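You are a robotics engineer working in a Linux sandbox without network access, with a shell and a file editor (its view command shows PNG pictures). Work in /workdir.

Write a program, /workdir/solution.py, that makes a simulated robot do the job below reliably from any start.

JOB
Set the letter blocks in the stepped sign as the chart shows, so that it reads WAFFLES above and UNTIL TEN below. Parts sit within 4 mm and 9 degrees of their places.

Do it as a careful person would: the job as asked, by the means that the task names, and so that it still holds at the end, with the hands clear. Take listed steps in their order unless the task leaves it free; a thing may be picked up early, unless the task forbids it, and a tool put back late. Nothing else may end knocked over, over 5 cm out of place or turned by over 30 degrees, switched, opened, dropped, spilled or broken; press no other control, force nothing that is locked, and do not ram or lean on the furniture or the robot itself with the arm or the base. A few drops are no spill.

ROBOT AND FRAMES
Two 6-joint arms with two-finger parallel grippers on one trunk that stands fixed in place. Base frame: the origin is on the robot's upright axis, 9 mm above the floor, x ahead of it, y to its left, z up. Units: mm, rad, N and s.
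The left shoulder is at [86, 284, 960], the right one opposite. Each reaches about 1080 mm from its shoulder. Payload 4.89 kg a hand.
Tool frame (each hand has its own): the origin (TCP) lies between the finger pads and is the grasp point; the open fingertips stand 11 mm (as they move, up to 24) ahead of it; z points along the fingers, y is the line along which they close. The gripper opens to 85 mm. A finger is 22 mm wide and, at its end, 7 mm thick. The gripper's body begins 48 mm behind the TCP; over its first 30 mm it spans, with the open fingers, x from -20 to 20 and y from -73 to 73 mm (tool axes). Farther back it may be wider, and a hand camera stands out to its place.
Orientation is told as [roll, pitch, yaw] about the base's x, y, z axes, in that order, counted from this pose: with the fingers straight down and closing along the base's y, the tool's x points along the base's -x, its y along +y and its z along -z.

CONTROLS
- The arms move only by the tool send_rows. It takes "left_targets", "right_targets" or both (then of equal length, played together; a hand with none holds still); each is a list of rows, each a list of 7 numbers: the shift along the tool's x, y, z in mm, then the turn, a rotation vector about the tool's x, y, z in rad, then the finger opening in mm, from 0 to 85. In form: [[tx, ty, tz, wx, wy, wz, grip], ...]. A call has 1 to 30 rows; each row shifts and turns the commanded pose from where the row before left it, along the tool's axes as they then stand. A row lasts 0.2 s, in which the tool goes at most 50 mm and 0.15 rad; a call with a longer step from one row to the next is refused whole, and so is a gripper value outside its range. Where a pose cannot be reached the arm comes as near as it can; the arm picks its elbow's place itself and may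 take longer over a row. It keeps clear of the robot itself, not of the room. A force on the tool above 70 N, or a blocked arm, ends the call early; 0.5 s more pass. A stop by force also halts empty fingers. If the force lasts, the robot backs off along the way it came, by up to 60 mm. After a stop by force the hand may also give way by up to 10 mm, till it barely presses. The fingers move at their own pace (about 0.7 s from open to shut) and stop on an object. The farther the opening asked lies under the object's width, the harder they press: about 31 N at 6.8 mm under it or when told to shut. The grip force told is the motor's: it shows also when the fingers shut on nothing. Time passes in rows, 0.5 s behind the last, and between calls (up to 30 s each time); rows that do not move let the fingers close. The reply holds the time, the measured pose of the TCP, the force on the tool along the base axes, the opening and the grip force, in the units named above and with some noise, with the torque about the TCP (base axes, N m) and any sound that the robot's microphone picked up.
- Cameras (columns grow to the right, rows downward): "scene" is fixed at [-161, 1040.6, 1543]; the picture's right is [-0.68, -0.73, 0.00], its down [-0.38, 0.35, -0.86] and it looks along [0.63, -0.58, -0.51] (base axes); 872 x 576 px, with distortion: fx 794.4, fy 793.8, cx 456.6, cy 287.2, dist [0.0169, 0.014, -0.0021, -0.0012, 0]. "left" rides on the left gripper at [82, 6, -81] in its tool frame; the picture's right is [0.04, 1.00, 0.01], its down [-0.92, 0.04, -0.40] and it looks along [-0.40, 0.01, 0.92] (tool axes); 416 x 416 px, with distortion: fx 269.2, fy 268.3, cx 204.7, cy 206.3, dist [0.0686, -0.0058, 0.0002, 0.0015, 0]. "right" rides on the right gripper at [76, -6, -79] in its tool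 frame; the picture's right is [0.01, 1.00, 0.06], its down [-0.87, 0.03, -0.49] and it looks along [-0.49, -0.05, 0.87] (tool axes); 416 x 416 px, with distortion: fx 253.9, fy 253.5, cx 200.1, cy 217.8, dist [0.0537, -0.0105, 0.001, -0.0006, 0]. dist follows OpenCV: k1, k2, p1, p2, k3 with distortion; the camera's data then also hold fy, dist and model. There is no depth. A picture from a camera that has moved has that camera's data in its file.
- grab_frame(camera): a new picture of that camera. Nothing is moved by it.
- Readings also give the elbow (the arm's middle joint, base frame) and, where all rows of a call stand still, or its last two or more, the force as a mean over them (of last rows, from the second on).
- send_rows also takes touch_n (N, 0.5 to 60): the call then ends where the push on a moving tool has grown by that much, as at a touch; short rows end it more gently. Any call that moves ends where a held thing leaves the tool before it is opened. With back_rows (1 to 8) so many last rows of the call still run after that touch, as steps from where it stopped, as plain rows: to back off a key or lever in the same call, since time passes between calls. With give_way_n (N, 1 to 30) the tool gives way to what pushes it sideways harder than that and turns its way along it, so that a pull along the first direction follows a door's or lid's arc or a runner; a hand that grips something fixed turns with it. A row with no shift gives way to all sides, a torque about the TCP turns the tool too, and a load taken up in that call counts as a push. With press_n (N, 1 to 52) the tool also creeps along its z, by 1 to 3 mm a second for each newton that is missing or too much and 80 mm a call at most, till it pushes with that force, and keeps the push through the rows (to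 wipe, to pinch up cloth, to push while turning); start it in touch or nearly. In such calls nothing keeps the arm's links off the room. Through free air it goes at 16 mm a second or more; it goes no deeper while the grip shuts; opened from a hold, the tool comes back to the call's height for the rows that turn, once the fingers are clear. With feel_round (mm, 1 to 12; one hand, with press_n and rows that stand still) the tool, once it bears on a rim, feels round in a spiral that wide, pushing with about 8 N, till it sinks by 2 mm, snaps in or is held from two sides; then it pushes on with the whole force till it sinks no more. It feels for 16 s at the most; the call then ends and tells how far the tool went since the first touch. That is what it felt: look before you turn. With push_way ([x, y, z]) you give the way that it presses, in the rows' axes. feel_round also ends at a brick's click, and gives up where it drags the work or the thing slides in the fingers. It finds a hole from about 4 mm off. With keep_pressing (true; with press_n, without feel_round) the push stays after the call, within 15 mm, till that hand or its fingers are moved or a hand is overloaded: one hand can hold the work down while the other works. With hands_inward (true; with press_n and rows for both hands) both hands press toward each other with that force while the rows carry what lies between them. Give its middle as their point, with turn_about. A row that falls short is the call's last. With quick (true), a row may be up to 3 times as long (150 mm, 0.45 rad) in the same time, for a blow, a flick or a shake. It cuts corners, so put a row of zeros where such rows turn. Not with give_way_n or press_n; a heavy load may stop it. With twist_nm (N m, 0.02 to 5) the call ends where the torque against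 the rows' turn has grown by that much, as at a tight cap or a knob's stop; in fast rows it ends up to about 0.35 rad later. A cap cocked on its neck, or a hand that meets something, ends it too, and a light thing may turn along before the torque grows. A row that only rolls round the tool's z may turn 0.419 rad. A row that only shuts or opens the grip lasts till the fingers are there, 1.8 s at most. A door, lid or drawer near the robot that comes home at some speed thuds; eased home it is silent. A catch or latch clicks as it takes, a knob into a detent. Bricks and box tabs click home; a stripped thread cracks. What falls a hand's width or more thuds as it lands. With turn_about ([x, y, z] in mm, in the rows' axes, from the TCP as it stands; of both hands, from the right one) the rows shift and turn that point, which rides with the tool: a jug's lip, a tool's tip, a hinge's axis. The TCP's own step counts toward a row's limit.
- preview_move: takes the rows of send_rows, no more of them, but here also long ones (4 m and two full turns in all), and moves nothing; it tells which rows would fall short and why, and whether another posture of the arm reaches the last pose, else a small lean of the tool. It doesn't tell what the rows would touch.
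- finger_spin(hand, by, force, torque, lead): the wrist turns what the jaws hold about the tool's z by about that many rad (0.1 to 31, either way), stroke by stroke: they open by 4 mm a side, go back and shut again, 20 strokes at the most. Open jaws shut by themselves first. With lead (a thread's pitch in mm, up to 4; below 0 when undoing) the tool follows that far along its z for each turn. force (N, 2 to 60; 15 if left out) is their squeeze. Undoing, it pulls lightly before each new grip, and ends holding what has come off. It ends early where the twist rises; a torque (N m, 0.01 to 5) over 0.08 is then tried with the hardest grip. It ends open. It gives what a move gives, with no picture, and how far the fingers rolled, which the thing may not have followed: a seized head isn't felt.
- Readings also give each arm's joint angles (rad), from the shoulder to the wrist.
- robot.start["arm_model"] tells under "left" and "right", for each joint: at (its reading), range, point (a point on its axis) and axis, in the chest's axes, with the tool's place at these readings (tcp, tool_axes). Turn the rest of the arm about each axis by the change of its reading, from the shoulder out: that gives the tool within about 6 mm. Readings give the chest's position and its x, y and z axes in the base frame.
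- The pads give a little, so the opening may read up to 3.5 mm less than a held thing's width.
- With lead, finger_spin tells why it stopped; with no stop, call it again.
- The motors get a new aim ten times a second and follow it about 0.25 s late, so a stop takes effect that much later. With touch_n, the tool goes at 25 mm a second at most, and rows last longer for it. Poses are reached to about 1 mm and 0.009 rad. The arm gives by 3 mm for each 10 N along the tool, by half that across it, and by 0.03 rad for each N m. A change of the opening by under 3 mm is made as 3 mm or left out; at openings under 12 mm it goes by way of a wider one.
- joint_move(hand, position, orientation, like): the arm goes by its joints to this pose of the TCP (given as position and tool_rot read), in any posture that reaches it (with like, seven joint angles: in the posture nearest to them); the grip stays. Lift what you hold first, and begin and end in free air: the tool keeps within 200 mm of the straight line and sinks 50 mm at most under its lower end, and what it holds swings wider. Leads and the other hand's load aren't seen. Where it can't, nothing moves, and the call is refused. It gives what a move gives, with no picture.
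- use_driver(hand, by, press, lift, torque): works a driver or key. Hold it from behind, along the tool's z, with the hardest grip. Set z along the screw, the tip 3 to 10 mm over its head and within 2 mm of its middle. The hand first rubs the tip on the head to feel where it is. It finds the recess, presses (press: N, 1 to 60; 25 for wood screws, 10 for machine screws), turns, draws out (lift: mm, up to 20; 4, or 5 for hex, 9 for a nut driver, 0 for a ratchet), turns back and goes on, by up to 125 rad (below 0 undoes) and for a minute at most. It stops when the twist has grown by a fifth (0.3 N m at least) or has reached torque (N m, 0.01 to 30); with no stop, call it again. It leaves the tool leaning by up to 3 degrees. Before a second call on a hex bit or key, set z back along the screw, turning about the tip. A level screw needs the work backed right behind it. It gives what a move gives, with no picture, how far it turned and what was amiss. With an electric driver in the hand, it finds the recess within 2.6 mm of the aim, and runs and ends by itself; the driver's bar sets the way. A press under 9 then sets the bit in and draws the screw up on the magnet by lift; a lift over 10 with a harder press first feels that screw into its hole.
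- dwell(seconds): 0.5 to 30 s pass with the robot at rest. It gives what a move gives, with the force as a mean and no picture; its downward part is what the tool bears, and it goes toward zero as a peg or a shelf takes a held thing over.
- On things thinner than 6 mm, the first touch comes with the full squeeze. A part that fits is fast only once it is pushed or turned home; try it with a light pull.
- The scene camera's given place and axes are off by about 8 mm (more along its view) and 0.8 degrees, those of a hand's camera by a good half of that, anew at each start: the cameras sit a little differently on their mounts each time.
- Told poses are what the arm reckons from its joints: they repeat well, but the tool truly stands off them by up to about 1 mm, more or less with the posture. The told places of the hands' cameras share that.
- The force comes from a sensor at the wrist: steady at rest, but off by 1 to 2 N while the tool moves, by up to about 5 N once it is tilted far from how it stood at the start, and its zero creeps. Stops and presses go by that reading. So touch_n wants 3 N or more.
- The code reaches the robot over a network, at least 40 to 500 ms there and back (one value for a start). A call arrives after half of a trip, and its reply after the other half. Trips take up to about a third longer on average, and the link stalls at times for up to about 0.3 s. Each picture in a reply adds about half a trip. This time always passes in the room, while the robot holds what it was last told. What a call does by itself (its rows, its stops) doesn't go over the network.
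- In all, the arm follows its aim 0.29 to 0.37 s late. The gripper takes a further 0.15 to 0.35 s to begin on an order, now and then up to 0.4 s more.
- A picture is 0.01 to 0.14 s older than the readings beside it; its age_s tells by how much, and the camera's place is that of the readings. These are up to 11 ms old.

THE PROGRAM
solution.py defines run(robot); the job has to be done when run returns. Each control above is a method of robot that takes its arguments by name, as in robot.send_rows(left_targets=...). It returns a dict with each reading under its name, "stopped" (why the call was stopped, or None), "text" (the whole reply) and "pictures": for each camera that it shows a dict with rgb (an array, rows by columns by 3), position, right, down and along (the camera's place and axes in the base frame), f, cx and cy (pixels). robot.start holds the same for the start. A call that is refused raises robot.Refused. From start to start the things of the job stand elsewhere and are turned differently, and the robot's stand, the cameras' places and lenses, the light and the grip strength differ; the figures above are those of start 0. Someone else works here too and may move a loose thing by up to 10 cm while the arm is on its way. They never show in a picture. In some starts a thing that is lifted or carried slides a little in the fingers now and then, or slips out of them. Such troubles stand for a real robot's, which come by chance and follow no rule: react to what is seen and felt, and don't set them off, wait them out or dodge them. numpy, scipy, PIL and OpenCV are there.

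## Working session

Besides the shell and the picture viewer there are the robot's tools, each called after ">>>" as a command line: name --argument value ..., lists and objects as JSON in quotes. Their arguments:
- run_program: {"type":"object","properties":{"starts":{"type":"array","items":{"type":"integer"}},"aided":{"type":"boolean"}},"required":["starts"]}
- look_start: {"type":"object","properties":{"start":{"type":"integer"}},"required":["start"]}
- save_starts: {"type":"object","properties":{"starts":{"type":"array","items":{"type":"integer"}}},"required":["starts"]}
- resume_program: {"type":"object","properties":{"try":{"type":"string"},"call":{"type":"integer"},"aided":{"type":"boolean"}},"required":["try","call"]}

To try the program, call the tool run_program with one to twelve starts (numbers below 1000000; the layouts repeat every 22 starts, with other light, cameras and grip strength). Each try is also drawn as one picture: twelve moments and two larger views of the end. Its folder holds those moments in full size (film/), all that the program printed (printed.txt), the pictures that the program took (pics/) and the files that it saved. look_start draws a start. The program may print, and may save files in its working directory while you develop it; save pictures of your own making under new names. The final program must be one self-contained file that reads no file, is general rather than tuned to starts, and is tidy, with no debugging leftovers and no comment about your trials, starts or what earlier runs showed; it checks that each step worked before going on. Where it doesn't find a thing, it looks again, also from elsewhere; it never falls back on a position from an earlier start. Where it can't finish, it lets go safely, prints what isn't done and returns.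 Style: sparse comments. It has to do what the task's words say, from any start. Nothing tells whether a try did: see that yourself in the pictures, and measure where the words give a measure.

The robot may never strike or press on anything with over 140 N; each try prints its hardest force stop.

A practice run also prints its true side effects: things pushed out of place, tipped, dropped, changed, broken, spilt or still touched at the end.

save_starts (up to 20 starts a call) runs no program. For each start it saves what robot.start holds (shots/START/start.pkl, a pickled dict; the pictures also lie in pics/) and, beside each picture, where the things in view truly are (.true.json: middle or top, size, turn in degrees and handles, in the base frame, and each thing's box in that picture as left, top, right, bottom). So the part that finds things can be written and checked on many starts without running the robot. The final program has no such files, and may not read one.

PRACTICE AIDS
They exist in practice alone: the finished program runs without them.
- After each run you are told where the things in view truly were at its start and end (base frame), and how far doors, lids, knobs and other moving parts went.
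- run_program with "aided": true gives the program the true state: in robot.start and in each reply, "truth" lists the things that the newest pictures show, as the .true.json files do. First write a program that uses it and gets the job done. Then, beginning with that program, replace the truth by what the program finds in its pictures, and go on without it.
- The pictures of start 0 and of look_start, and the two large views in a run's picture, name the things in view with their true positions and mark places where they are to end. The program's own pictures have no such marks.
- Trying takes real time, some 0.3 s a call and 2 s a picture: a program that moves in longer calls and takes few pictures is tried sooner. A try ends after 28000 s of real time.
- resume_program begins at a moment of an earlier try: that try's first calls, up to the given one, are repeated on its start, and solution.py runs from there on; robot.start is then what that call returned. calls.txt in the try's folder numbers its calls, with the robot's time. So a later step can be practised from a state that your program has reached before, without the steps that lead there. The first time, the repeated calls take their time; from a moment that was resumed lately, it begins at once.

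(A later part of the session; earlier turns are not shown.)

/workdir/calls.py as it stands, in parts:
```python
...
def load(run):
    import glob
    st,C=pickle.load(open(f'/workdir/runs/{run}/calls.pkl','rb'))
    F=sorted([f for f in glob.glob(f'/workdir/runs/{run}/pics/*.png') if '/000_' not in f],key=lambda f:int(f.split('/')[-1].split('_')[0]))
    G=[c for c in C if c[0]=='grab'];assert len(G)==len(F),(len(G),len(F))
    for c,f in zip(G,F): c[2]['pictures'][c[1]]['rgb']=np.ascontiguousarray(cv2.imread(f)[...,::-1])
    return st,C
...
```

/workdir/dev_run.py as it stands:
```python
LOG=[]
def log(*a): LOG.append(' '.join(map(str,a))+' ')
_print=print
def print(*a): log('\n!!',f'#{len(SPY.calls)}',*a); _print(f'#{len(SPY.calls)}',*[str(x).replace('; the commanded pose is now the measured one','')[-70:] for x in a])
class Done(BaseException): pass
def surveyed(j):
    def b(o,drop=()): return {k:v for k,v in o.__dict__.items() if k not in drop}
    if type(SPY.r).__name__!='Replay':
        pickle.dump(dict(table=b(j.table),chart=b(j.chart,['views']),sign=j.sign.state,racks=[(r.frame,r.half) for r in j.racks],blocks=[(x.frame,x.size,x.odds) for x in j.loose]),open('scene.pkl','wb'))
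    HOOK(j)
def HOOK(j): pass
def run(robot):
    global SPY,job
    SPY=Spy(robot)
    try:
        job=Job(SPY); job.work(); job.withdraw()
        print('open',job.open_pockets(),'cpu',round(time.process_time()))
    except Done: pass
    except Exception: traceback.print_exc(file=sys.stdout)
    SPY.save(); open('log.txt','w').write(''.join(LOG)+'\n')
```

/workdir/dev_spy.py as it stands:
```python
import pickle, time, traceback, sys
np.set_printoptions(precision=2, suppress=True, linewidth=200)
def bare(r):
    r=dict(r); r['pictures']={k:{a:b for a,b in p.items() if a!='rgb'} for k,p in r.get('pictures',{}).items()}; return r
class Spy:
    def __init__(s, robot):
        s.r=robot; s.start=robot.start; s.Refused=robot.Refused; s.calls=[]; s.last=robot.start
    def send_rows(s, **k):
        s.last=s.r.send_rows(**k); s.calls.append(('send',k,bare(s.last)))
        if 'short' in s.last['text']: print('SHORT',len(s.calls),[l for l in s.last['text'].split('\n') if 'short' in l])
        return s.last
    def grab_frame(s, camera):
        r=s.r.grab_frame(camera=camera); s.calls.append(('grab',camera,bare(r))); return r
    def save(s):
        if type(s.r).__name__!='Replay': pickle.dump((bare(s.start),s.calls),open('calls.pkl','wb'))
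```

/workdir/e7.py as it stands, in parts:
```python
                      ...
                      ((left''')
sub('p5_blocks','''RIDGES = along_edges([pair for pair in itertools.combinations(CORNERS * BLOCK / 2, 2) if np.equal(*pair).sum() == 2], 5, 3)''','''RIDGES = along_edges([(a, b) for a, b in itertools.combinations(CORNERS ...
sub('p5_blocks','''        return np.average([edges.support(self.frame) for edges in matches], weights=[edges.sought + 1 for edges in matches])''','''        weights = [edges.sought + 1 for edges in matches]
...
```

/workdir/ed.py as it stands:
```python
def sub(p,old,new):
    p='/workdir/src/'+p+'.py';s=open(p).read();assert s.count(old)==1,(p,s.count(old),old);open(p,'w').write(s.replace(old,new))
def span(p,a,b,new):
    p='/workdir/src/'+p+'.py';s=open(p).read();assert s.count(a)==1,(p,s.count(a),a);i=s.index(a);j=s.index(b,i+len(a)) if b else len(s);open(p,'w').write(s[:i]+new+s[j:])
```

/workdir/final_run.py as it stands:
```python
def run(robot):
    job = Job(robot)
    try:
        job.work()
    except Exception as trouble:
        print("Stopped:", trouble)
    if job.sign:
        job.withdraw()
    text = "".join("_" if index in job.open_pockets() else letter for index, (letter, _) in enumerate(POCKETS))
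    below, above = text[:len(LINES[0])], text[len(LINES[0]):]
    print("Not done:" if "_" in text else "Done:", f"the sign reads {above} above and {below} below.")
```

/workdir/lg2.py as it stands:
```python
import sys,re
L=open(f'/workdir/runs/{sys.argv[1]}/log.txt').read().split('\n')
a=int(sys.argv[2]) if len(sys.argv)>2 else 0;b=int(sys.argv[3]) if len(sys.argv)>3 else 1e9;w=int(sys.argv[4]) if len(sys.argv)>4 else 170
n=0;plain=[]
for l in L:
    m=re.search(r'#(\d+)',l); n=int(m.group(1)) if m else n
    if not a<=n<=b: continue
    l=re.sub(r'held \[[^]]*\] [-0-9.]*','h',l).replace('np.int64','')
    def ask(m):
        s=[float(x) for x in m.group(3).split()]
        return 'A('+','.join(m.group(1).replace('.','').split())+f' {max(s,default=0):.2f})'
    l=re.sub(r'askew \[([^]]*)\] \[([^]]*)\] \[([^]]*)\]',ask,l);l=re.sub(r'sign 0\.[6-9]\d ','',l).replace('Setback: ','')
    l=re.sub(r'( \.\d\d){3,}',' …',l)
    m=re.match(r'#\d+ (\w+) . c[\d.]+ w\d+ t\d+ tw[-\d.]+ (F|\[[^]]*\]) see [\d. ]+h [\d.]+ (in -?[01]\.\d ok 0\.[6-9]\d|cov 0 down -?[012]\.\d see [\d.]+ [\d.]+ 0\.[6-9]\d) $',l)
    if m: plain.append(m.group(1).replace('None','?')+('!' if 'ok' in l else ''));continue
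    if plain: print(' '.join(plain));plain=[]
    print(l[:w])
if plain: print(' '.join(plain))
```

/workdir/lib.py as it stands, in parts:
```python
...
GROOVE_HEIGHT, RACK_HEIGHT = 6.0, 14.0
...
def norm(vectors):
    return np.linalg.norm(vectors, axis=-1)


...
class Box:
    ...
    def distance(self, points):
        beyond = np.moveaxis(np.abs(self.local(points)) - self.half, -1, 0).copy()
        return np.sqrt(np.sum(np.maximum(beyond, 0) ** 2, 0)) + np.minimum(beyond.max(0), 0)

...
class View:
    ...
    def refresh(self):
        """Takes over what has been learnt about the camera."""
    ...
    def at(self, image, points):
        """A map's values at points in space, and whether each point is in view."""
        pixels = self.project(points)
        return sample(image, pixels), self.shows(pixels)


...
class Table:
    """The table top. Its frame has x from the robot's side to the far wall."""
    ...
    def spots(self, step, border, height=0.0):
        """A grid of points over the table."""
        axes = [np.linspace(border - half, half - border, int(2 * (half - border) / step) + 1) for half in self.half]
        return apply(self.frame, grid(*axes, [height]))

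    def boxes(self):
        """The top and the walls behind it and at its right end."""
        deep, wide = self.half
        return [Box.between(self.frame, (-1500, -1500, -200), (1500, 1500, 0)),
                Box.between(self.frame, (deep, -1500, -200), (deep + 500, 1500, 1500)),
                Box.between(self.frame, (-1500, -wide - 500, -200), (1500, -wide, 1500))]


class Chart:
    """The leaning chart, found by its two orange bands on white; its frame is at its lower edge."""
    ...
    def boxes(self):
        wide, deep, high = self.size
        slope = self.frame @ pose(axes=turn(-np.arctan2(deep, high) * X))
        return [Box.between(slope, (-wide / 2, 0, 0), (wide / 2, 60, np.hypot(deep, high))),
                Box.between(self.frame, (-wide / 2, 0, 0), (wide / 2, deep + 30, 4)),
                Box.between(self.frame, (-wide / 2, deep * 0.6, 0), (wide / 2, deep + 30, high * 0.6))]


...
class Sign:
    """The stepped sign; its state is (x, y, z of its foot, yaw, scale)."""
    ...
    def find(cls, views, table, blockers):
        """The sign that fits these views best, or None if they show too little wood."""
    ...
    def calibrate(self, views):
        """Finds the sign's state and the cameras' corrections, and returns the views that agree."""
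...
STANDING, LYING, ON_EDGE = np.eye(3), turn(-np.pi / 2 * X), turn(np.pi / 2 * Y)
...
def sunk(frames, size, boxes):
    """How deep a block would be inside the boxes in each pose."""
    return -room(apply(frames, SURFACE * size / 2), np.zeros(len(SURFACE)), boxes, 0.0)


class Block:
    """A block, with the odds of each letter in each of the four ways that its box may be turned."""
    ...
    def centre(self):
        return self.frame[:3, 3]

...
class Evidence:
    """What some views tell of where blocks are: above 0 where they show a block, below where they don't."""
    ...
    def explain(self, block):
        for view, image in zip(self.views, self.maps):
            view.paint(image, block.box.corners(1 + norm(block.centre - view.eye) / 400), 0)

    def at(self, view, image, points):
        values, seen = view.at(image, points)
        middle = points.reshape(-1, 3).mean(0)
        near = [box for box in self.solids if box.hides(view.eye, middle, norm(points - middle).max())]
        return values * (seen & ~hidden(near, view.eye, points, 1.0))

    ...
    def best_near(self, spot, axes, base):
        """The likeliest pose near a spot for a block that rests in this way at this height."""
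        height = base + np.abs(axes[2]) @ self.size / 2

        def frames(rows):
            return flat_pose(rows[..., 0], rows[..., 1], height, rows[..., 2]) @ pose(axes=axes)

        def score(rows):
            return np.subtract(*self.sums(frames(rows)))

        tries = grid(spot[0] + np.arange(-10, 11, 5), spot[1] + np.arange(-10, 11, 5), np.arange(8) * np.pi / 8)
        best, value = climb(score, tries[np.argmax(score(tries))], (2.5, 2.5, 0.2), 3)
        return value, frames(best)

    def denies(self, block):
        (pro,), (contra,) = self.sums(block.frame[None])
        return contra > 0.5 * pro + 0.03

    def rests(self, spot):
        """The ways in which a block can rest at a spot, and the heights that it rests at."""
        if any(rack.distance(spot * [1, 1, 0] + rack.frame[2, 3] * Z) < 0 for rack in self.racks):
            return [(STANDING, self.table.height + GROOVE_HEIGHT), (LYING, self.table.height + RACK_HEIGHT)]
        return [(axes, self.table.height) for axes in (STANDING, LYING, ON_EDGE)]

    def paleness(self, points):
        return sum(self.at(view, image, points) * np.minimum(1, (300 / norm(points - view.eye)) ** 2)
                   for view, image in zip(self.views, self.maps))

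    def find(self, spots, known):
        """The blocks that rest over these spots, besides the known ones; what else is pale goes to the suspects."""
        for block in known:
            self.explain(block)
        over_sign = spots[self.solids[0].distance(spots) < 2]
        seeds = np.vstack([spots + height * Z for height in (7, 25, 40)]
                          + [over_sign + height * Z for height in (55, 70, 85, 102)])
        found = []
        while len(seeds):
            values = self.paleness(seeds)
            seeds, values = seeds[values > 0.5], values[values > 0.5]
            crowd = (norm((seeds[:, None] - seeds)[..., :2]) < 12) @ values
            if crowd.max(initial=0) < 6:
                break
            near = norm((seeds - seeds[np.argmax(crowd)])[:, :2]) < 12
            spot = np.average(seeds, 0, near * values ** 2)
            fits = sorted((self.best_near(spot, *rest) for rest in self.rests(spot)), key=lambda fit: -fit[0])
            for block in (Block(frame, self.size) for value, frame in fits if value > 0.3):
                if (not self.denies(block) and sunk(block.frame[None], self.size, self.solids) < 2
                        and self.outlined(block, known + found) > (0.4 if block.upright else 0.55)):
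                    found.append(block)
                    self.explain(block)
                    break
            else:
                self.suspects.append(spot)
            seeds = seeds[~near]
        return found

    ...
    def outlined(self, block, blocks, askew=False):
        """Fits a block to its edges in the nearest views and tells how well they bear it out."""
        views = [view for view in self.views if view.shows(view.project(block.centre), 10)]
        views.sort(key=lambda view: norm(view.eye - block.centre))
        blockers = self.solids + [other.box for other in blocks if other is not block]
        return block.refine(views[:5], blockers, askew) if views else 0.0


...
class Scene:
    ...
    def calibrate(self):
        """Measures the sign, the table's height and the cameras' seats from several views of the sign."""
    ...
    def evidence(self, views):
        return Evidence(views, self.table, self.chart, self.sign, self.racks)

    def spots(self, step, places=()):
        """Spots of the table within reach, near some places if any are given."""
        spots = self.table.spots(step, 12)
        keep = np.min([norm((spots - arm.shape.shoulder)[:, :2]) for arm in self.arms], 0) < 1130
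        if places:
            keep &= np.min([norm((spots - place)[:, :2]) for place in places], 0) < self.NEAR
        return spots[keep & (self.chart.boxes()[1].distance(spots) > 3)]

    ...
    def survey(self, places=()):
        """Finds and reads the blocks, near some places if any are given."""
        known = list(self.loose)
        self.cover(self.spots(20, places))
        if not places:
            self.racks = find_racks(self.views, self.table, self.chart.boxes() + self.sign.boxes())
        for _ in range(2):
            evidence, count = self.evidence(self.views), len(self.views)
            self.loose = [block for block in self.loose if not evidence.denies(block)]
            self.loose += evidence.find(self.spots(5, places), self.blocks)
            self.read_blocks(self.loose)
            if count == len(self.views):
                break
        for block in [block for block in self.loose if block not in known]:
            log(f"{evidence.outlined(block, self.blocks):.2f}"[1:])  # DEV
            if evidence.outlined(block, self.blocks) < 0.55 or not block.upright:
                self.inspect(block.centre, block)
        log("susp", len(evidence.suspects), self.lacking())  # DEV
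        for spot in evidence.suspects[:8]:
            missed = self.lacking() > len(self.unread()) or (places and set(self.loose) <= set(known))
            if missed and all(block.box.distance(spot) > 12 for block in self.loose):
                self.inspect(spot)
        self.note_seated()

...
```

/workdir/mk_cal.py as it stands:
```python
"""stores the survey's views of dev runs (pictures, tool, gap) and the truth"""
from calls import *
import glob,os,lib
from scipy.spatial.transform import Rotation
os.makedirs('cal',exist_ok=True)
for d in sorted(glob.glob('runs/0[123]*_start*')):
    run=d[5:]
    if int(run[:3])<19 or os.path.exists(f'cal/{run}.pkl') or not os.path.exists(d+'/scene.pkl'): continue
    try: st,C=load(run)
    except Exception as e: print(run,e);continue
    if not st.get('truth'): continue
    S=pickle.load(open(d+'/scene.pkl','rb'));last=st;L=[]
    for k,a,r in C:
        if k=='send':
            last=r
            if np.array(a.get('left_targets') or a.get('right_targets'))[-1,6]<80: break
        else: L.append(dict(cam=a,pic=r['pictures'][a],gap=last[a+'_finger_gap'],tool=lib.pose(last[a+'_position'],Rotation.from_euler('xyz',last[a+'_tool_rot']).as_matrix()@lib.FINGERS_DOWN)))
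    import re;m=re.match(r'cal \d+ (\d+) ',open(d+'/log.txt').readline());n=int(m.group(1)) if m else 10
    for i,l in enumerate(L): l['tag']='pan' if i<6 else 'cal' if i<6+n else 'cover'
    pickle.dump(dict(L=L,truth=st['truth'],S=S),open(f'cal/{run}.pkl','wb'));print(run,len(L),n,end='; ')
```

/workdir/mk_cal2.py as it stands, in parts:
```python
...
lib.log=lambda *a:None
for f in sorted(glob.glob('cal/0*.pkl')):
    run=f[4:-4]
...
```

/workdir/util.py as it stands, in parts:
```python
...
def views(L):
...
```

>>> run_program --starts '[2009,2004,2010,2011,2012,2013]' --aided true

```text
start 2009: the program ran to its end; ended at 1337 s after 565 calls; force stops 0; side effects: none; picture: runs/031_start2009/film.png
truly, at the start (base frame, mm): stepped sign middle [802.0, 261.0, 771.0], turned -176.0 degrees; letter n block middle [796.0, 598.0, 764.0], turned -46.0 degrees; letter f block middle [641.0, 479.0, 764.0], turned -171.0 degrees; letter s block middle [637.0, 333.0, 764.0], turned -144.0 degrees; letter f block middle [702.0, 67.0, 764.0], turned 130.0 degrees; letter l block middle [865.0, 581.0, 764.0], turned -79.0 degrees; letter w block middle [964.0, 354.0, 764.0], turned 148.0 degrees; letter t block middle [879.0, 127.0, 764.0], turned 33.0 degrees; letter t block middle [1057.0, 438.0, 764.0], turned 27.0 degrees; letter a block middle [702.0, 146.0, 764.0], turned -130.0 degrees; letter n block middle [1054.0, -150.0, 764.0], turned 118.0 degrees; letter l block middle [804.0, 33.0, 764.0], turned 49.0 degrees; letter e block middle [776.0, 72.0, 764.0], turned -13.0 degrees; letter i block middle [816.0, -38.0, 764.0], turned -70.0 degrees; letter u block middle [957.0, 130.0, 764.0], turned -126.0 degrees; letter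 e block middle [750.0, 36.0, 764.0], turned -11.0 degrees
truly, at the end (base frame, mm): stepped sign middle [802.0, 261.0, 771.0], turned -176.0 degrees; letter n block middle [910.0, 294.0, 778.0], turned -176.0 degrees; letter f block middle [841.0, 236.0, 812.0], turned -176.0 degrees; letter s block middle [694.0, 227.0, 812.0], turned -177.0 degrees; letter f block middle [805.0, 234.0, 812.0], turned -176.0 degrees; letter l block middle [852.0, 467.0, 778.0], turned -112.0 degrees; letter w block middle [914.0, 241.0, 812.0], turned -176.0 degrees; letter t block middle [874.0, 293.0, 778.0], turned -177.0 degrees; letter t block middle [728.0, 283.0, 778.0], turned -176.0 degrees; letter a block middle [878.0, 239.0, 812.0], turned -176.0 degrees; letter n block middle [654.0, 279.0, 778.0], turned -177.0 degrees; letter l block middle [801.0, 288.0, 778.0], turned -177.0 degrees; letter e block middle [691.0, 281.0, 778.0], turned -177.0 degrees; letter i block middle [837.0, 291.0, 778.0], turned -177.0 degrees; letter u block middle [947.0, 297.0, 778.0], turned -176.0 degrees; letter e block middle [731.0, 229.0, 812.0], turned -176.0 degrees
#133 Setback: the left hand stopped: the held thing left the tool
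#565 open [np.int64(13)] cpu 131

start 2004: the program ran to its end; ended at 1079 s after 418 calls; force stops 0; side effects: none; picture: runs/031_start2004/film.png
truly, at the start (base frame, mm): stepped sign middle [889.0, 14.0, 763.0], turned 87.0 degrees; letter n block middle [808.0, 183.0, 756.0], turned 132.0 degrees; letter f block middle [969.0, 304.0, 756.0], turned 4.0 degrees; letter s block middle [644.0, 418.0, 756.0], turned 136.0 degrees; letter f block middle [711.0, 150.0, 756.0], turned 163.0 degrees; letter l block middle [654.0, 321.0, 756.0], turned -102.0 degrees; letter w block middle [946.0, 354.0, 756.0], turned 21.0 degrees; letter t block middle [895.0, 457.0, 756.0], turned -11.0 degrees; letter t block middle [926.0, 218.0, 756.0], turned 22.0 degrees; letter a block middle [711.0, -138.0, 756.0], turned -164.0 degrees; letter n block middle [774.0, 17.0, 756.0], turned -19.0 degrees; letter l block middle [1016.0, -198.0, 756.0], turned 169.0 degrees; letter e block middle [672.0, -313.0, 756.0], turned 89.0 degrees; letter i block middle [1045.0, -151.0, 756.0], turned -62.0 degrees; letter u block middle [939.0, -346.0, 756.0], turned 114.0 degrees; letter e block middle [828.0, -435.0, 756.0], turned 63.0 degrees
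truly, at the end (base frame, mm): stepped sign middle [889.0, 14.0, 763.0], turned 87.0 degrees; letter n block middle [923.0, 160.0, 769.0], turned 87.0 degrees; letter f block middle [860.0, -22.0, 804.0], turned 87.0 degrees; letter s block middle [867.0, 126.0, 804.0], turned 87.0 degrees; letter f block middle [862.0, 15.0, 804.0], turned 87.0 degrees; letter l block middle [916.0, 13.0, 769.0], turned 87.0 degrees; letter w block middle [857.0, -95.0, 804.0], turned 87.0 degrees; letter t block middle [920.0, 86.0, 769.0], turned 88.0 degrees; letter t block middle [912.0, -61.0, 769.0], turned 87.0 degrees; letter a block middle [858.0, -58.0, 804.0], turned 87.0 degrees; letter n block middle [911.0, -97.0, 769.0], turned 88.0 degrees; letter l block middle [864.0, 53.0, 804.0], turned 88.0 degrees; letter e block middle [922.0, 124.0, 769.0], turned 87.0 degrees; letter i block middle [914.0, -24.0, 769.0], turned 88.0 degrees; letter u block middle [909.0, -133.0, 769.0], turned 87.0 degrees; letter e block middle [866.0, 89.0, 804.0], turned 87.0 degrees
truly, parts that move: lobby door handle turns from 0 (shut) to 45 (open) degrees: -0 at the start, -0 to -0 on the way, -0 at the end
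#293 Setback: a block could not be put down
#418 open [] cpu 133

start 2010: the program ran to its end; ended at 675 s after 284 calls; force stops 0; side effects: none; picture: runs/031_start2010/film.png
truly, at the start (base frame, mm): stepped sign middle [693.0, 419.0, 763.0], turned -34.0 degrees; letter n block middle [537.0, 535.0, 756.0], turned -127.0 degrees; letter f block middle [668.0, 626.0, 756.0], turned -135.0 degrees; letter s block middle [471.0, 825.0, 756.0], turned -177.0 degrees; letter f block middle [352.0, 612.0, 756.0], turned -88.0 degrees; letter l block middle [437.0, 472.0, 756.0], turned -86.0 degrees; letter w block middle [646.0, 655.0, 756.0], turned -134.0 degrees; letter t block middle [677.0, 703.0, 756.0], turned 38.0 degrees; letter t block middle [414.0, 580.0, 756.0], turned 75.0 degrees; letter a block middle [973.0, 166.0, 756.0], turned 76.0 degrees; letter n block middle [726.0, 63.0, 756.0], turned -68.0 degrees; letter l block middle [509.0, 382.0, 756.0], turned 101.0 degrees; letter e block middle [886.0, -26.0, 756.0], turned 105.0 degrees; letter i block middle [657.0, 204.0, 756.0], turned -19.0 degrees; letter u block middle [677.0, 152.0, 756.0], turned 137.0 degrees; letter e block middle [687.0, 52.0, 756.0], turned 40.0 degrees
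truly, at the end (base frame, mm): stepped sign middle [693.0, 419.0, 763.0], turned -34.0 degrees; letter n block middle [796.0, 319.0, 769.0], turned -34.0 degrees; letter f block middle [678.0, 460.0, 803.0], turned -34.0 degrees; letter s block middle [795.0, 381.0, 803.0], turned -34.0 degrees; letter f block middle [708.0, 440.0, 803.0], turned -34.0 degrees; letter l block middle [678.0, 397.0, 769.0], turned -34.0 degrees; letter w block middle [620.0, 499.0, 803.0], turned -34.0 degrees; letter t block middle [737.0, 358.0, 769.0], turned -34.0 degrees; letter t block middle [620.0, 437.0, 769.0], turned -34.0 degrees; letter a block middle [648.0, 480.0, 803.0], turned -34.0 degrees; letter n block middle [590.0, 456.0, 769.0], turned -34.0 degrees; letter l block middle [737.0, 420.0, 803.0], turned -34.0 degrees; letter e block middle [766.0, 401.0, 803.0], turned -34.0 degrees; letter i block middle [649.0, 417.0, 769.0], turned -34.0 degrees; letter u block middle [561.0, 476.0, 769.0], turned -34.0 degrees; letter e block middle [767.0, 338.0, 769.0], turned -34.0 degrees
#284 open [] cpu 72

start 2011: the program ran to its end; ended at 673 s after 278 calls; force stops 0; side effects: none; picture: runs/031_start2011/film.png
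truly, at the start (base frame, mm): stepped sign middle [688.0, 429.0, 777.0], turned -55.0 degrees; letter n block middle [367.0, 641.0, 771.0], turned -138.0 degrees; letter f block middle [681.0, 664.0, 771.0], turned 85.0 degrees; letter s block middle [391.0, 562.0, 771.0], turned -4.0 degrees; letter f block middle [648.0, 348.0, 771.0], turned -175.0 degrees; letter l block middle [415.0, 802.0, 771.0], turned 149.0 degrees; letter w block middle [608.0, 765.0, 771.0], turned -126.0 degrees; letter t block middle [779.0, 469.0, 771.0], turned 78.0 degrees; letter t block middle [514.0, 459.0, 771.0], turned -94.0 degrees; letter a block middle [595.0, 264.0, 771.0], turned 58.0 degrees; letter n block middle [747.0, 37.0, 771.0], turned -117.0 degrees; letter l block middle [598.0, 393.0, 771.0], turned -144.0 degrees; letter e block middle [911.0, 233.0, 771.0], turned 179.0 degrees; letter i block middle [737.0, 571.0, 771.0], turned 86.0 degrees; letter u block middle [953.0, 400.0, 771.0], turned 87.0 degrees; letter e block middle [838.0, -22.0, 771.0], turned 168.0 degrees
truly, at the end (base frame, mm): stepped sign middle [688.0, 429.0, 777.0], turned -55.0 degrees; letter n block middle [748.0, 296.0, 784.0], turned -55.0 degrees; letter f block middle [689.0, 473.0, 818.0], turned -56.0 degrees; letter s block middle [770.0, 356.0, 818.0], turned -55.0 degrees; letter f block middle [710.0, 445.0, 818.0], turned -55.0 degrees; letter l block middle [730.0, 414.0, 818.0], turned -56.0 degrees; letter w block middle [648.0, 532.0, 818.0], turned -55.0 degrees; letter t block middle [707.0, 355.0, 784.0], turned -55.0 degrees; letter t block middle [625.0, 473.0, 784.0], turned -55.0 degrees; letter a block middle [669.0, 503.0, 818.0], turned -55.0 degrees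; letter n block middle [605.0, 503.0, 784.0], turned -55.0 degrees; letter l block middle [667.0, 415.0, 784.0], turned -55.0 degrees; letter e block middle [728.0, 326.0, 784.0], turned -55.0 degrees; letter i block middle [646.0, 444.0, 784.0], turned -55.0 degrees; letter u block middle [584.0, 532.0, 784.0], turned -56.0 degrees; letter e block middle [751.0, 385.0, 818.0], turned -55.0 degrees
#278 open [] cpu 80

start 2012: the program ran to its end; ended at 853 s after 321 calls; force stops 0; side effects: none; picture: runs/031_start2012/film.png
truly, at the start (base frame, mm): stepped sign middle [799.0, 102.0, 770.0], turned 24.0 degrees; letter n block middle [925.0, 260.0, 763.0], turned 129.0 degrees; letter f block middle [664.0, 363.0, 763.0], turned -137.0 degrees; letter s block middle [732.0, 442.0, 763.0], turned 7.0 degrees; letter f block middle [624.0, 185.0, 763.0], turned -32.0 degrees; letter l block middle [848.0, 439.0, 763.0], turned -167.0 degrees; letter w block middle [950.0, 393.0, 763.0], turned -143.0 degrees; letter t block middle [785.0, -41.0, 763.0], turned 114.0 degrees; letter t block middle [924.0, 331.0, 763.0], turned 53.0 degrees; letter a block middle [848.0, -454.0, 763.0], turned 88.0 degrees; letter n block middle [751.0, -174.0, 763.0], turned 77.0 degrees; letter l block middle [830.0, -44.0, 763.0], turned 112.0 degrees; letter e block middle [705.0, -181.0, 763.0], turned 70.0 degrees; letter i block middle [683.0, -447.0, 763.0], turned 4.0 degrees; letter u block middle [725.0, -104.0, 763.0], turned -132.0 degrees; letter e block middle [973.0, -312.0, 763.0], turned -9.0 degrees
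truly, at the end (base frame, mm): stepped sign middle [799.0, 102.0, 770.0], turned 24.0 degrees; letter n block middle [941.0, 137.0, 777.0], turned 24.0 degrees; letter f block middle [788.0, 126.0, 810.0], turned 25.0 degrees; letter s block middle [886.0, 170.0, 810.0], turned 24.0 degrees; letter f block middle [756.0, 111.0, 810.0], turned 24.0 degrees; letter l block middle [810.0, 79.0, 777.0], turned 24.0 degrees; letter w block middle [692.0, 83.0, 810.0], turned 24.0 degrees; letter t block middle [876.0, 108.0, 777.0], turned 24.0 degrees; letter t block middle [744.0, 49.0, 777.0], turned 24.0 degrees; letter a block middle [723.0, 97.0, 810.0], turned 24.0 degrees; letter n block middle [712.0, 34.0, 777.0], turned 24.0 degrees; letter l block middle [821.0, 141.0, 810.0], turned 24.0 degrees; letter e block middle [907.0, 122.0, 777.0], turned 24.0 degrees; letter i block middle [778.0, 64.0, 777.0], turned 24.0 degrees; letter u block middle [679.0, 20.0, 777.0], turned 25.0 degrees; letter e block middle [854.0, 155.0, 810.0], turned 24.0 degrees
#321 open [] cpu 78

start 2013: the program ran to its end; ended at 715 s after 310 calls; force stops 0; side effects: none; picture: runs/031_start2013/film.png
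truly, at the start (base frame, mm): stepped sign middle [844.0, 198.0, 771.0], turned -74.0 degrees; letter n block middle [913.0, 432.0, 764.0], turned -166.0 degrees; letter f block middle [918.0, 361.0, 764.0], turned 100.0 degrees; letter s block middle [748.0, 141.0, 764.0], turned -15.0 degrees; letter f block middle [937.0, 281.0, 764.0], turned 139.0 degrees; letter l block middle [694.0, 254.0, 764.0], turned -144.0 degrees; letter w block middle [610.0, 271.0, 764.0], turned -59.0 degrees; letter t block middle [740.0, 202.0, 764.0], turned -102.0 degrees; letter t block middle [704.0, 311.0, 764.0], turned 1.0 degrees; letter a block middle [758.0, -292.0, 764.0], turned 84.0 degrees; letter n block middle [1025.0, -201.0, 764.0], turned -175.0 degrees; letter l block middle [974.0, 106.0, 764.0], turned -63.0 degrees; letter e block middle [637.0, 203.0, 764.0], turned -104.0 degrees; letter i block middle [710.0, 60.0, 764.0], turned 108.0 degrees; letter u block middle [780.0, -90.0, 770.0], turned -63.0 degrees; letter e block middle [765.0, 60.0, 764.0], turned 103.0 degrees
truly, at the end (base frame, mm): stepped sign middle [844.0, 198.0, 771.0], turned -75.0 degrees; letter n block middle [857.0, 48.0, 778.0], turned -74.0 degrees; letter f block middle [870.0, 205.0, 813.0], turned -75.0 degrees; letter s block middle [899.0, 99.0, 813.0], turned -74.0 degrees; letter f block middle [861.0, 241.0, 813.0], turned -74.0 degrees; letter l block middle [817.0, 190.0, 778.0], turned -74.0 degrees; letter w block middle [840.0, 312.0, 813.0], turned -75.0 degrees; letter t block middle [838.0, 120.0, 778.0], turned -74.0 degrees; letter t block middle [798.0, 262.0, 778.0], turned -74.0 degrees; letter a block middle [850.0, 276.0, 813.0], turned -75.0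 degrees; letter n block middle [788.0, 297.0, 778.0], turned -74.0 degrees; letter l block middle [880.0, 170.0, 813.0], turned -75.0 degrees; letter e block middle [890.0, 134.0, 813.0], turned -74.0 degrees; letter i block middle [808.0, 226.0, 778.0], turned -74.0 degrees; letter u block middle [778.0, 334.0, 778.0], turned -75.0 degrees; letter e block middle [847.0, 84.0, 778.0], turned -74.0 degrees
#310 open [] cpu 88
```

```bash
cd /workdir && for s in 2009 2004 2010 2011 2012 2013; do python3 lg2.py 031_start$s 0 999 420; done; python3 calls.py 031_start2009 126 160 q; cat src/p3_room.py | sed -n 70,108p
```

```text
cal 10 10 [803.2  260.96 740.31   3.2   96.47] … susp 6 1 31 views ?AEEFFHILLMNPSTTUW 
U0! N1! T2! I3!
#127 L4 l c0.0 w12 t1 tw0.0 F see 2.0 0.01 0.98 
!! #133 the left hand stopped: the held thing left the tool .58 susp 0 2 
L4! T6! E7 E7! ?? N8! W9!
#246 A10 l c0.0 w12 t1 tw0.0 F see 0.7 0.01 1.00 h 0.86 in 3.0 PRESSED 3.0 ok 1.00 
#260 F11 l c0.0 w12 t1 tw0.0 F see 1.2 0.02 0.95 h 0.82 in 0.1 ok 1.00 
F12!
#286 E14 l c3.0 w12 t1 tw0.0 [777.  31.] see 1.2 0.01 0.95 h 0.74 cov 0 down 3.8 see 0.2 0.00 0.94 
E14!
#310 S15 l c0.0 w12 t1 tw0.0 F see 0.9 0.00 0.96 h 0.87 in -0.2 ok 0.94 … susp 6 1 … susp 10 1 
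back UNTILTENWAFFES 2 [] 0.73 [1.38 0.05] 
!! #565 open [(13)] cpu 131 

cal 10 10 [889.38  14.97 732.65   1.52  96.64] … susp 19 0 34 views AEEFFHILLMNNPSTTUW 
#80 L4 l c1.8 w12 t30 tw0.0 F see 0.5 0.02 1.00 h 0.86 in 0.3 ok 1.00 
I3 I3! T2 T2! T6! E7! N1! N8!
#202 U0 r c0.7 w12 t1 tw0.0 F see 0.2 0.00 1.00 h 0.83 in 0.1 ok 1.00 
F12! F11! L13 L13! A10!
#285 E14 r c4.1 w12 t30 tw0.0 [752. -20.] see 0.0 0.01 1.00 h 0.90 cov 0 down 15.6 
!! #293 a block could not be put down .81 A(785,-18,738 0.90) susp 0 1 
W9
#324 W9 r c0.0 w12 t1 tw0.0 F see 0.4 0.00 0.95 h 0.74 sign 1.00 in 4.3 PRESSED 4.3 ok 0.94 
S15! ?? E14
#379 E14 l c4.8 w12 t45 tw0.0 [752. -20.] see 0.7 0.01 0.95 h 0.81 cov 0 down 0.0 see 0.7 0.01 1.00 
E14!
back UNTILTENWAFFLES 5 [] 0.62 [1.05 0.03] 
!! #418 open [] cpu 133 

cal 10 10 [692.94 418.56 733.99   5.69  93.02] … susp 0 0 32 views AEEFFHILLMNNPSTTUW 
N8!
#82 E7 l c0.0 w11 t1 tw0.0 F see 0.2 0.00 1.00 h 0.81 in 1.6 ok 1.00 
#95 T6 l c0.0 w11 t1 tw0.0 F see 0.8 0.01 0.95 h 0.84 in -0.1 ok 1.00 
#108 L4 l c0.0 w11 t1 tw0.0 F see 0.2 0.01 1.00 h 0.91 in -0.1 ok 1.00 
#121 I3 l c0.0 w11 t1 tw0.0 F see 0.8 0.00 0.99 h 0.88 in -0.4 ok 1.00 
#134 T2 l c0.0 w11 t1 tw0.0 F see 0.4 0.01 0.95 h 0.96 in 0.4 ok 1.00 
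#147 N1 l c0.0 w11 t1 tw0.0 F see 0.7 0.00 0.97 h 0.91 in -0.1 ok 1.00 
#160 U0 l c0.0 w11 t1 tw0.0 F see 0.9 0.01 0.95 h 0.82 sign 1.00 in 0.1 ok 1.00 
S15! E14! L13!
#214 F12 l c0.0 w11 t1 tw0.0 F see 0.5 0.00 1.00 h 0.90 in 0.2 ok 1.00 
#227 F11 l c0.1 w11 t1 tw0.0 F see 0.6 0.01 0.96 h 0.75 in 3.9 PRESSED 3.9 ok 0.98 
A10
#252 A10 l c0.0 w11 t1 tw0.0 F see 0.6 0.02 1.00 h 0.86 in -0.1 ok 1.00 
#265 W9 l c0.0 w11 t1 tw0.0 F see 0.4 0.00 1.00 h 0.86 in -0.3 ok 1.00 
back UNTILTENWAFFLES 2 [] 0.82 [0.97 0.05] 
!! #284 open [] cpu 72 

cal 10 10 [687.81 428.83 748.7    5.32  94.2 ] … susp 12 0 32 views AEEFFHILLMNNPSTTUW 
N8! E7!
#95 T6 l c0.0 w11 t1 tw0.0 F see 0.1 0.01 0.95 h 0.85 sign 1.00 in 0.4 ok 1.00 
#108 L4 l c0.0 w11 t1 tw0.0 F see 0.5 0.01 0.94 h 0.79 in 0.2 ok 1.00 
#121 I3 l c0.0 w11 t1 tw0.0 F see 0.1 0.01 0.96 h 0.82 sign 1.00 in -0.1 ok 1.00 
#134 T2 l c0.0 w11 t1 tw0.0 F see 0.4 0.00 0.96 h 0.69 in 0.0 ok 1.00 
N1!
#160 U0 l c0.2 w11 t1 tw0.0 F see 0.1 0.01 0.97 h 0.79 sign 1.00 in -0.3 ok 1.00 
S15! E14! L13! F12! F11! A10! W9!
back UNTILTENWAFFLES 1 [(12)] 0.55 [6.14 0.23] A(710,444,818 0.80) 
!! #278 open [] cpu 80 

cal 10 10 [800.12 102.36 740.58   0.42  94.09] … susp 6 1 34 views ?AEEFFHLLMNNPSTTUW 
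#74 N8 l c0.8 w11 t8 tw0.0 F see 0.4 0.03 0.94 h 0.78 in -0.4 ok 1.00 
#89 E7 l c0.2 w11 t1 tw0.0 F see 1.0 0.01 0.96 h 0.78 in -0.3 ok 1.00 
T6! L4! T2!
#141 N1 r c0.0 w11 t1 tw0.0 F see 1.1 0.03 0.94 h 0.84 sign 1.00 in 0.2 ok 0.97 
#155 U0 l c0.0 w11 t1 tw0.0 F see 0.5 0.01 0.94 h 0.75 in -0.0 ok 1.00 
?? I3! S15! E14 E14! L13!
#250 F12 l c0.0 w11 t1 tw0.0 F see 0.6 0.03 1.00 h 0.80 in 0.1 ok 1.00 
F11! A10 A10!
#302 W9 l c0.0 w11 t1 tw0.0 F see 1.0 0.00 0.95 h 0.72 sign 1.00 in -0.4 ok 1.00 
back UNTILTENWAFFLES 2 [] 0.76 [3.11 0.04] 
!! #321 open [] cpu 78 

cal 10 10 [844.02 197.7  740.21   4.98  97.32] … susp 13 0 31 views AEEFFHILLMNNPSTTUW 
N8! E7! T6! L4! I3! T2! N1 N1! U0! S15!
#201 E14 l c0.0 w12 t1 tw0.0 F see 0.8 0.02 0.92 h 0.68 in -0.3 ok 0.59 
#214 L13 l c3.9 w12 t23 tw0.0 [642. 650.] see 1.5 0.01 0.95 h 0.63 cov 0 down 4.9 see 2.4 0.00 0.95 
L13! F12! F11!
#265 A10 r c4.1 w12 t30 tw0.0 [678. 182.] see 0.3 0.00 0.97 h 0.68 cov 0 down 0.1 see 0.6 0.01 1.00 
A10! W9!
back UNTILTENWAFFLES 2 [] 0.61 [2.53 0.22] 
!! #310 open [] cpu 88 


        bands, white = face(along, (0.145, 0.23, 0.445, 0.525)), face(along, (0.1, 0.34, 0.6, 0.75))
        steps = np.array([0.008, 0.022, 0.05])
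        total = 0.0
        for view in self.views:
            for image, points, sign in ((view.wood, bands, 2), (view.paper, white, 2),
                                        (view.paper, rim(-steps), 2), (view.paper, rim(steps), -2)):
                values, seen = view.at(image, apply(frames, points))
                total = total + sign * ((values - 0.5) * seen).mean(1)
        return total

    def boxes(self):
        wide, deep, high = self.size
        slope = self.frame @ pose(axes=turn(-np.arctan2(deep, high) * X))
        return [Box.between(slope, (-wide / 2, 0, 0), (wide / 2, 60, np.hypot(deep, high))),
                Box.between(self.frame, (-wide / 2, 0, 0), (wide / 2, deep + 30, 4)),
                Box.between(self.frame, (-wide / 2, deep * 0.6, 0), (wide / 2, deep + 30, high * 0.6))]


def find_racks(views, table, blockers):
    """Boxes for the wide, low things on the table."""
    xs, ys = (np.arange(10 - half, half - 10, 3.0) for half in table.half)
    cells = apply(table.frame, grid(xs, ys, [RACK_HEIGHT / 2])).reshape(len(xs), len(ys), 3)
    votes = np.zeros(cells.shape[:2])
    for view in views:
        green, seen = view.at(view.green, cells)
        seen[seen] = ~hidden(blockers, view.eye, cells[seen], 3)
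        votes += seen * np.where(green > 0.5, -3, 1)
    disc = cv2.getStructuringElement(cv2.MORPH_ELLIPSE, (17, 17))
    labels, count = ndimage.label(ndimage.binary_opening(votes > 0, disc))
    racks = []
    for label in range(1, count + 1):
        centre, size, degrees = cv2.minAreaRect(cells[labels == label][:, :2].astype(np.float32))
        if min(size) > 100:
            frame = flat_pose(*centre, table.height + RACK_HEIGHT / 2, np.radians(degrees))
            racks.append(Box(frame, np.array([*size, RACK_HEIGHT]) / 2))
    return racks
```

View /workdir/tmp/m.png

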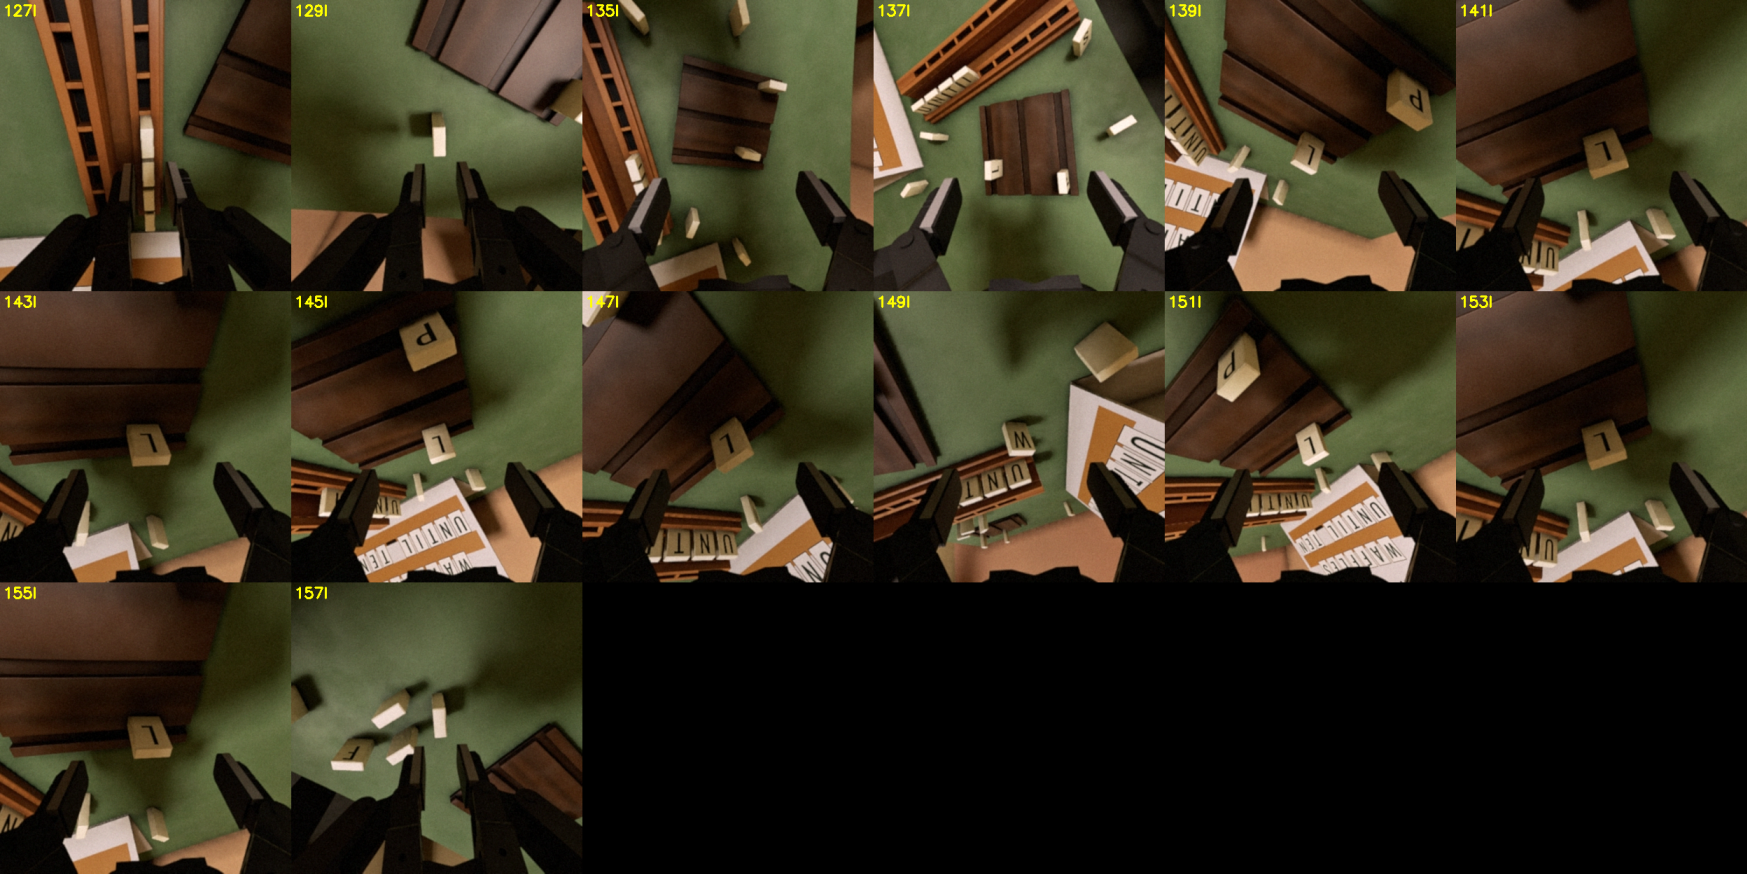

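```bash
cd /workdir && cp lib.py lib_old.py && cat > e12.py <<'E'
from ed import *
sub('p5_blocks','''            return [(STANDING, self.table.height + GROOVE_HEIGHT), (LYING, self.table.height + RACK_HEIGHT)]
        return [(axes, self.table.height) for axes in (STANDING, LYING, ON_EDGE)]
''','''            return [*itertools.product((STANDING, ON_EDGE), (GROOVE_HEIGHT, RACK_HEIGHT)), (LYING, RACK_HEIGHT)]
        return [(axes, 0) for axes in (STANDING, LYING, ON_EDGE)]
''')
sub('p5_blocks','and the heights that it rests at.','and how high over the table.')
sub('p5_blocks','height = base + np.abs','height = self.table.height + base + np.abs')
span('p5_blocks','''            fits = sorted((self.best_near''','''            seeds = seeds[~near]''','''            block = self.resting(spot, known + found)
            if block:
                found.append(block)
                self.explain(block)
            else:
                self.suspects.append(spot)
''')
sub('p5_blocks','''    def paleness(self''','''    def resting(self, spot, known):
        """The best fitting block that rests squarely at a spot, or None."""
        fits = []
        for rest in self.rests(spot):
            value, frame = self.best_near(spot, *rest)
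            block = Block(frame, self.size)
            if value > 0.3 and not self.denies(block) and sunk(frame[None], self.size, self.solids) < 2:
                support = self.outlined(block, known)
                if support > (0.4 if block.upright else 0.55):
                    fits.append((support * value, block))
        return max(fits, key=lambda fit: fit[0])[1] if fits else None

    def paleness(self''')
sub('p7_job','''            if evidence.outlined(block, self.blocks) < 0.55 or not block.upright:
''','''            if evidence.outlined(block, self.blocks) < (0.55 if block.letter else 0.7) or not block.upright:
''')
E
python3 e12.py && python3 build.py dev_spy.py dev_run.py; python3 mk_cal.py; cat > t_find2.py <<'E'
from fv import *
from lib import *
import sys,lib_old
lib.log=lambda *a:None
for f in sorted(glob.glob('cal/0*.pkl'))[int(sys.argv[1])::2]:
    D=pickle.load(open(f,'rb'));V,C=views(D['L'][:30]);s=Sign(D['S']['sign']);W=[v for v in V if v.tag=='cal'];s.calibrate(W);s.calibrate(W)
    for v in V: v.refresh()
    table=Table(V[:16],s.state[2]);chart=Chart(V[:16],table);racks=[Box(*r) for r in D['S']['racks']];sp=table.spots(5,12);sp=sp[chart.boxes()[1].distance(sp)>3]
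    T=np.array([t['centre'] for t in D['truth'] if 'block' in t['name']]);out=[]
    for m in (lib_old,lib):
        ev=m.Evidence(V,table,chart,s,racks);B=ev.find(sp,[]);P=np.array([b.centre for b in B]);d=norm(T[:,None]-P);S=[ev.outlined(b,B) for b in B]
        out.append(f"{len(B)} {d.min(1).max():.1f} {np.median(S):.2f} {min(S):.2f} "+','.join('%.0f'%(b.centre[2]-table.height-b.size[2]/2) for b,x in zip(B,d.min(0)) if x>4))
    print(f[13:-4],' | '.join(dict.fromkeys(out)),end=';  ',flush=True)
E
export OMP_NUM_THREADS=1; time (python3 t_find2.py 0 & python3 t_find2.py 1; wait)
```

```text
020_start120 [Errno 2] No such file or directory: '/workdir/runs/020_start120/calls.pkl'
020_start124 [Errno 2] No such file or directory: '/workdir/runs/020_start124/calls.pkl'
031_start2004 34 10; 031_start2009 31 10; 031_start2010 32 10; 031_start2011 32 10; 031_start2012 34 10; 031_start2013 31 10; 125 18 1.3 0.84 0.73 6,6,6;  125 18 1.3 0.85 0.75 6,6,6;  123 18 1.4 0.85 0.78 6,6,6;  126 18 1.6 0.89 0.79 6,6,6;  127 18 1.5 0.88 0.77 6,6,6;  128 18 0.9 0.86 0.78 6,6,6;  130 18 1.5 0.89 0.72 6,6,6;  129 18 1.3 0.80 0.66 6,6,6;  132 18 1.6 0.87 0.79 6,6,6;  131 18 1.2 0.87 0.53 6,6,6 | 18 1.2 0.87 0.65 6,14,6;  135 18 1.6 0.89 0.81 6,6,6;  134 18 1.2 0.91 0.87 6,6,6;  136 18 1.6 0.85 0.72 6,6,6;  139 18 1.9 0.86 0.75 6,6,6;  145 18 1.1 0.87 0.81 6,6,6;  156 18 1.1 0.91 0.81 6,6,6;  157 18 1.4 0.89 0.81 6,6,6;  141 18 1.3 0.88 0.74 6,6,6;  140 18 1.1 0.91 0.77 6,6,6;  143 18 0.6 0.86 0.81 6,6,6;  142 18 1.3 0.87 0.83 6,6,6;  148 18 1.8 0.87 0.73 6,6,6;  144 20 1.4 0.81 0.46 6,6,6,6,6;  156 18 1.4 0.89 0.78 6,6,6;  153 18 1.4 0.88 0.76 6,6,6;  
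Still running in the background as job /tmp/bash_jobs.1000/f97f7a52ccae (pid 11228).
```

```bash
cd /workdir; cat /tmp/bash_jobs.1000/f97f7a52ccae/rc 2>/dev/null; tail -40 /tmp/bash_jobs.1000/f97f7a52ccae/stdout; tail -5 /tmp/bash_jobs.1000/f97f7a52ccae/stderr; ps aux | grep python | head; wc -l src/*.py final_run.py
```

```text
020_start120 [Errno 2] No such file or directory: '/workdir/runs/020_start120/calls.pkl'
020_start124 [Errno 2] No such file or directory: '/workdir/runs/020_start124/calls.pkl'
agent    11266  0.0  0.0   4320  2620 ?        S    17:44   0:00 grep python
   262 src/p1_base.py
   215 src/p2_view.py
   108 src/p3_room.py
   183 src/p4_sign.py
   347 src/p5_blocks.py
   349 src/p6_arm.py
   342 src/p7_job.py
   350 src/p8_set.py
    11 final_run.py
  2167 total
```

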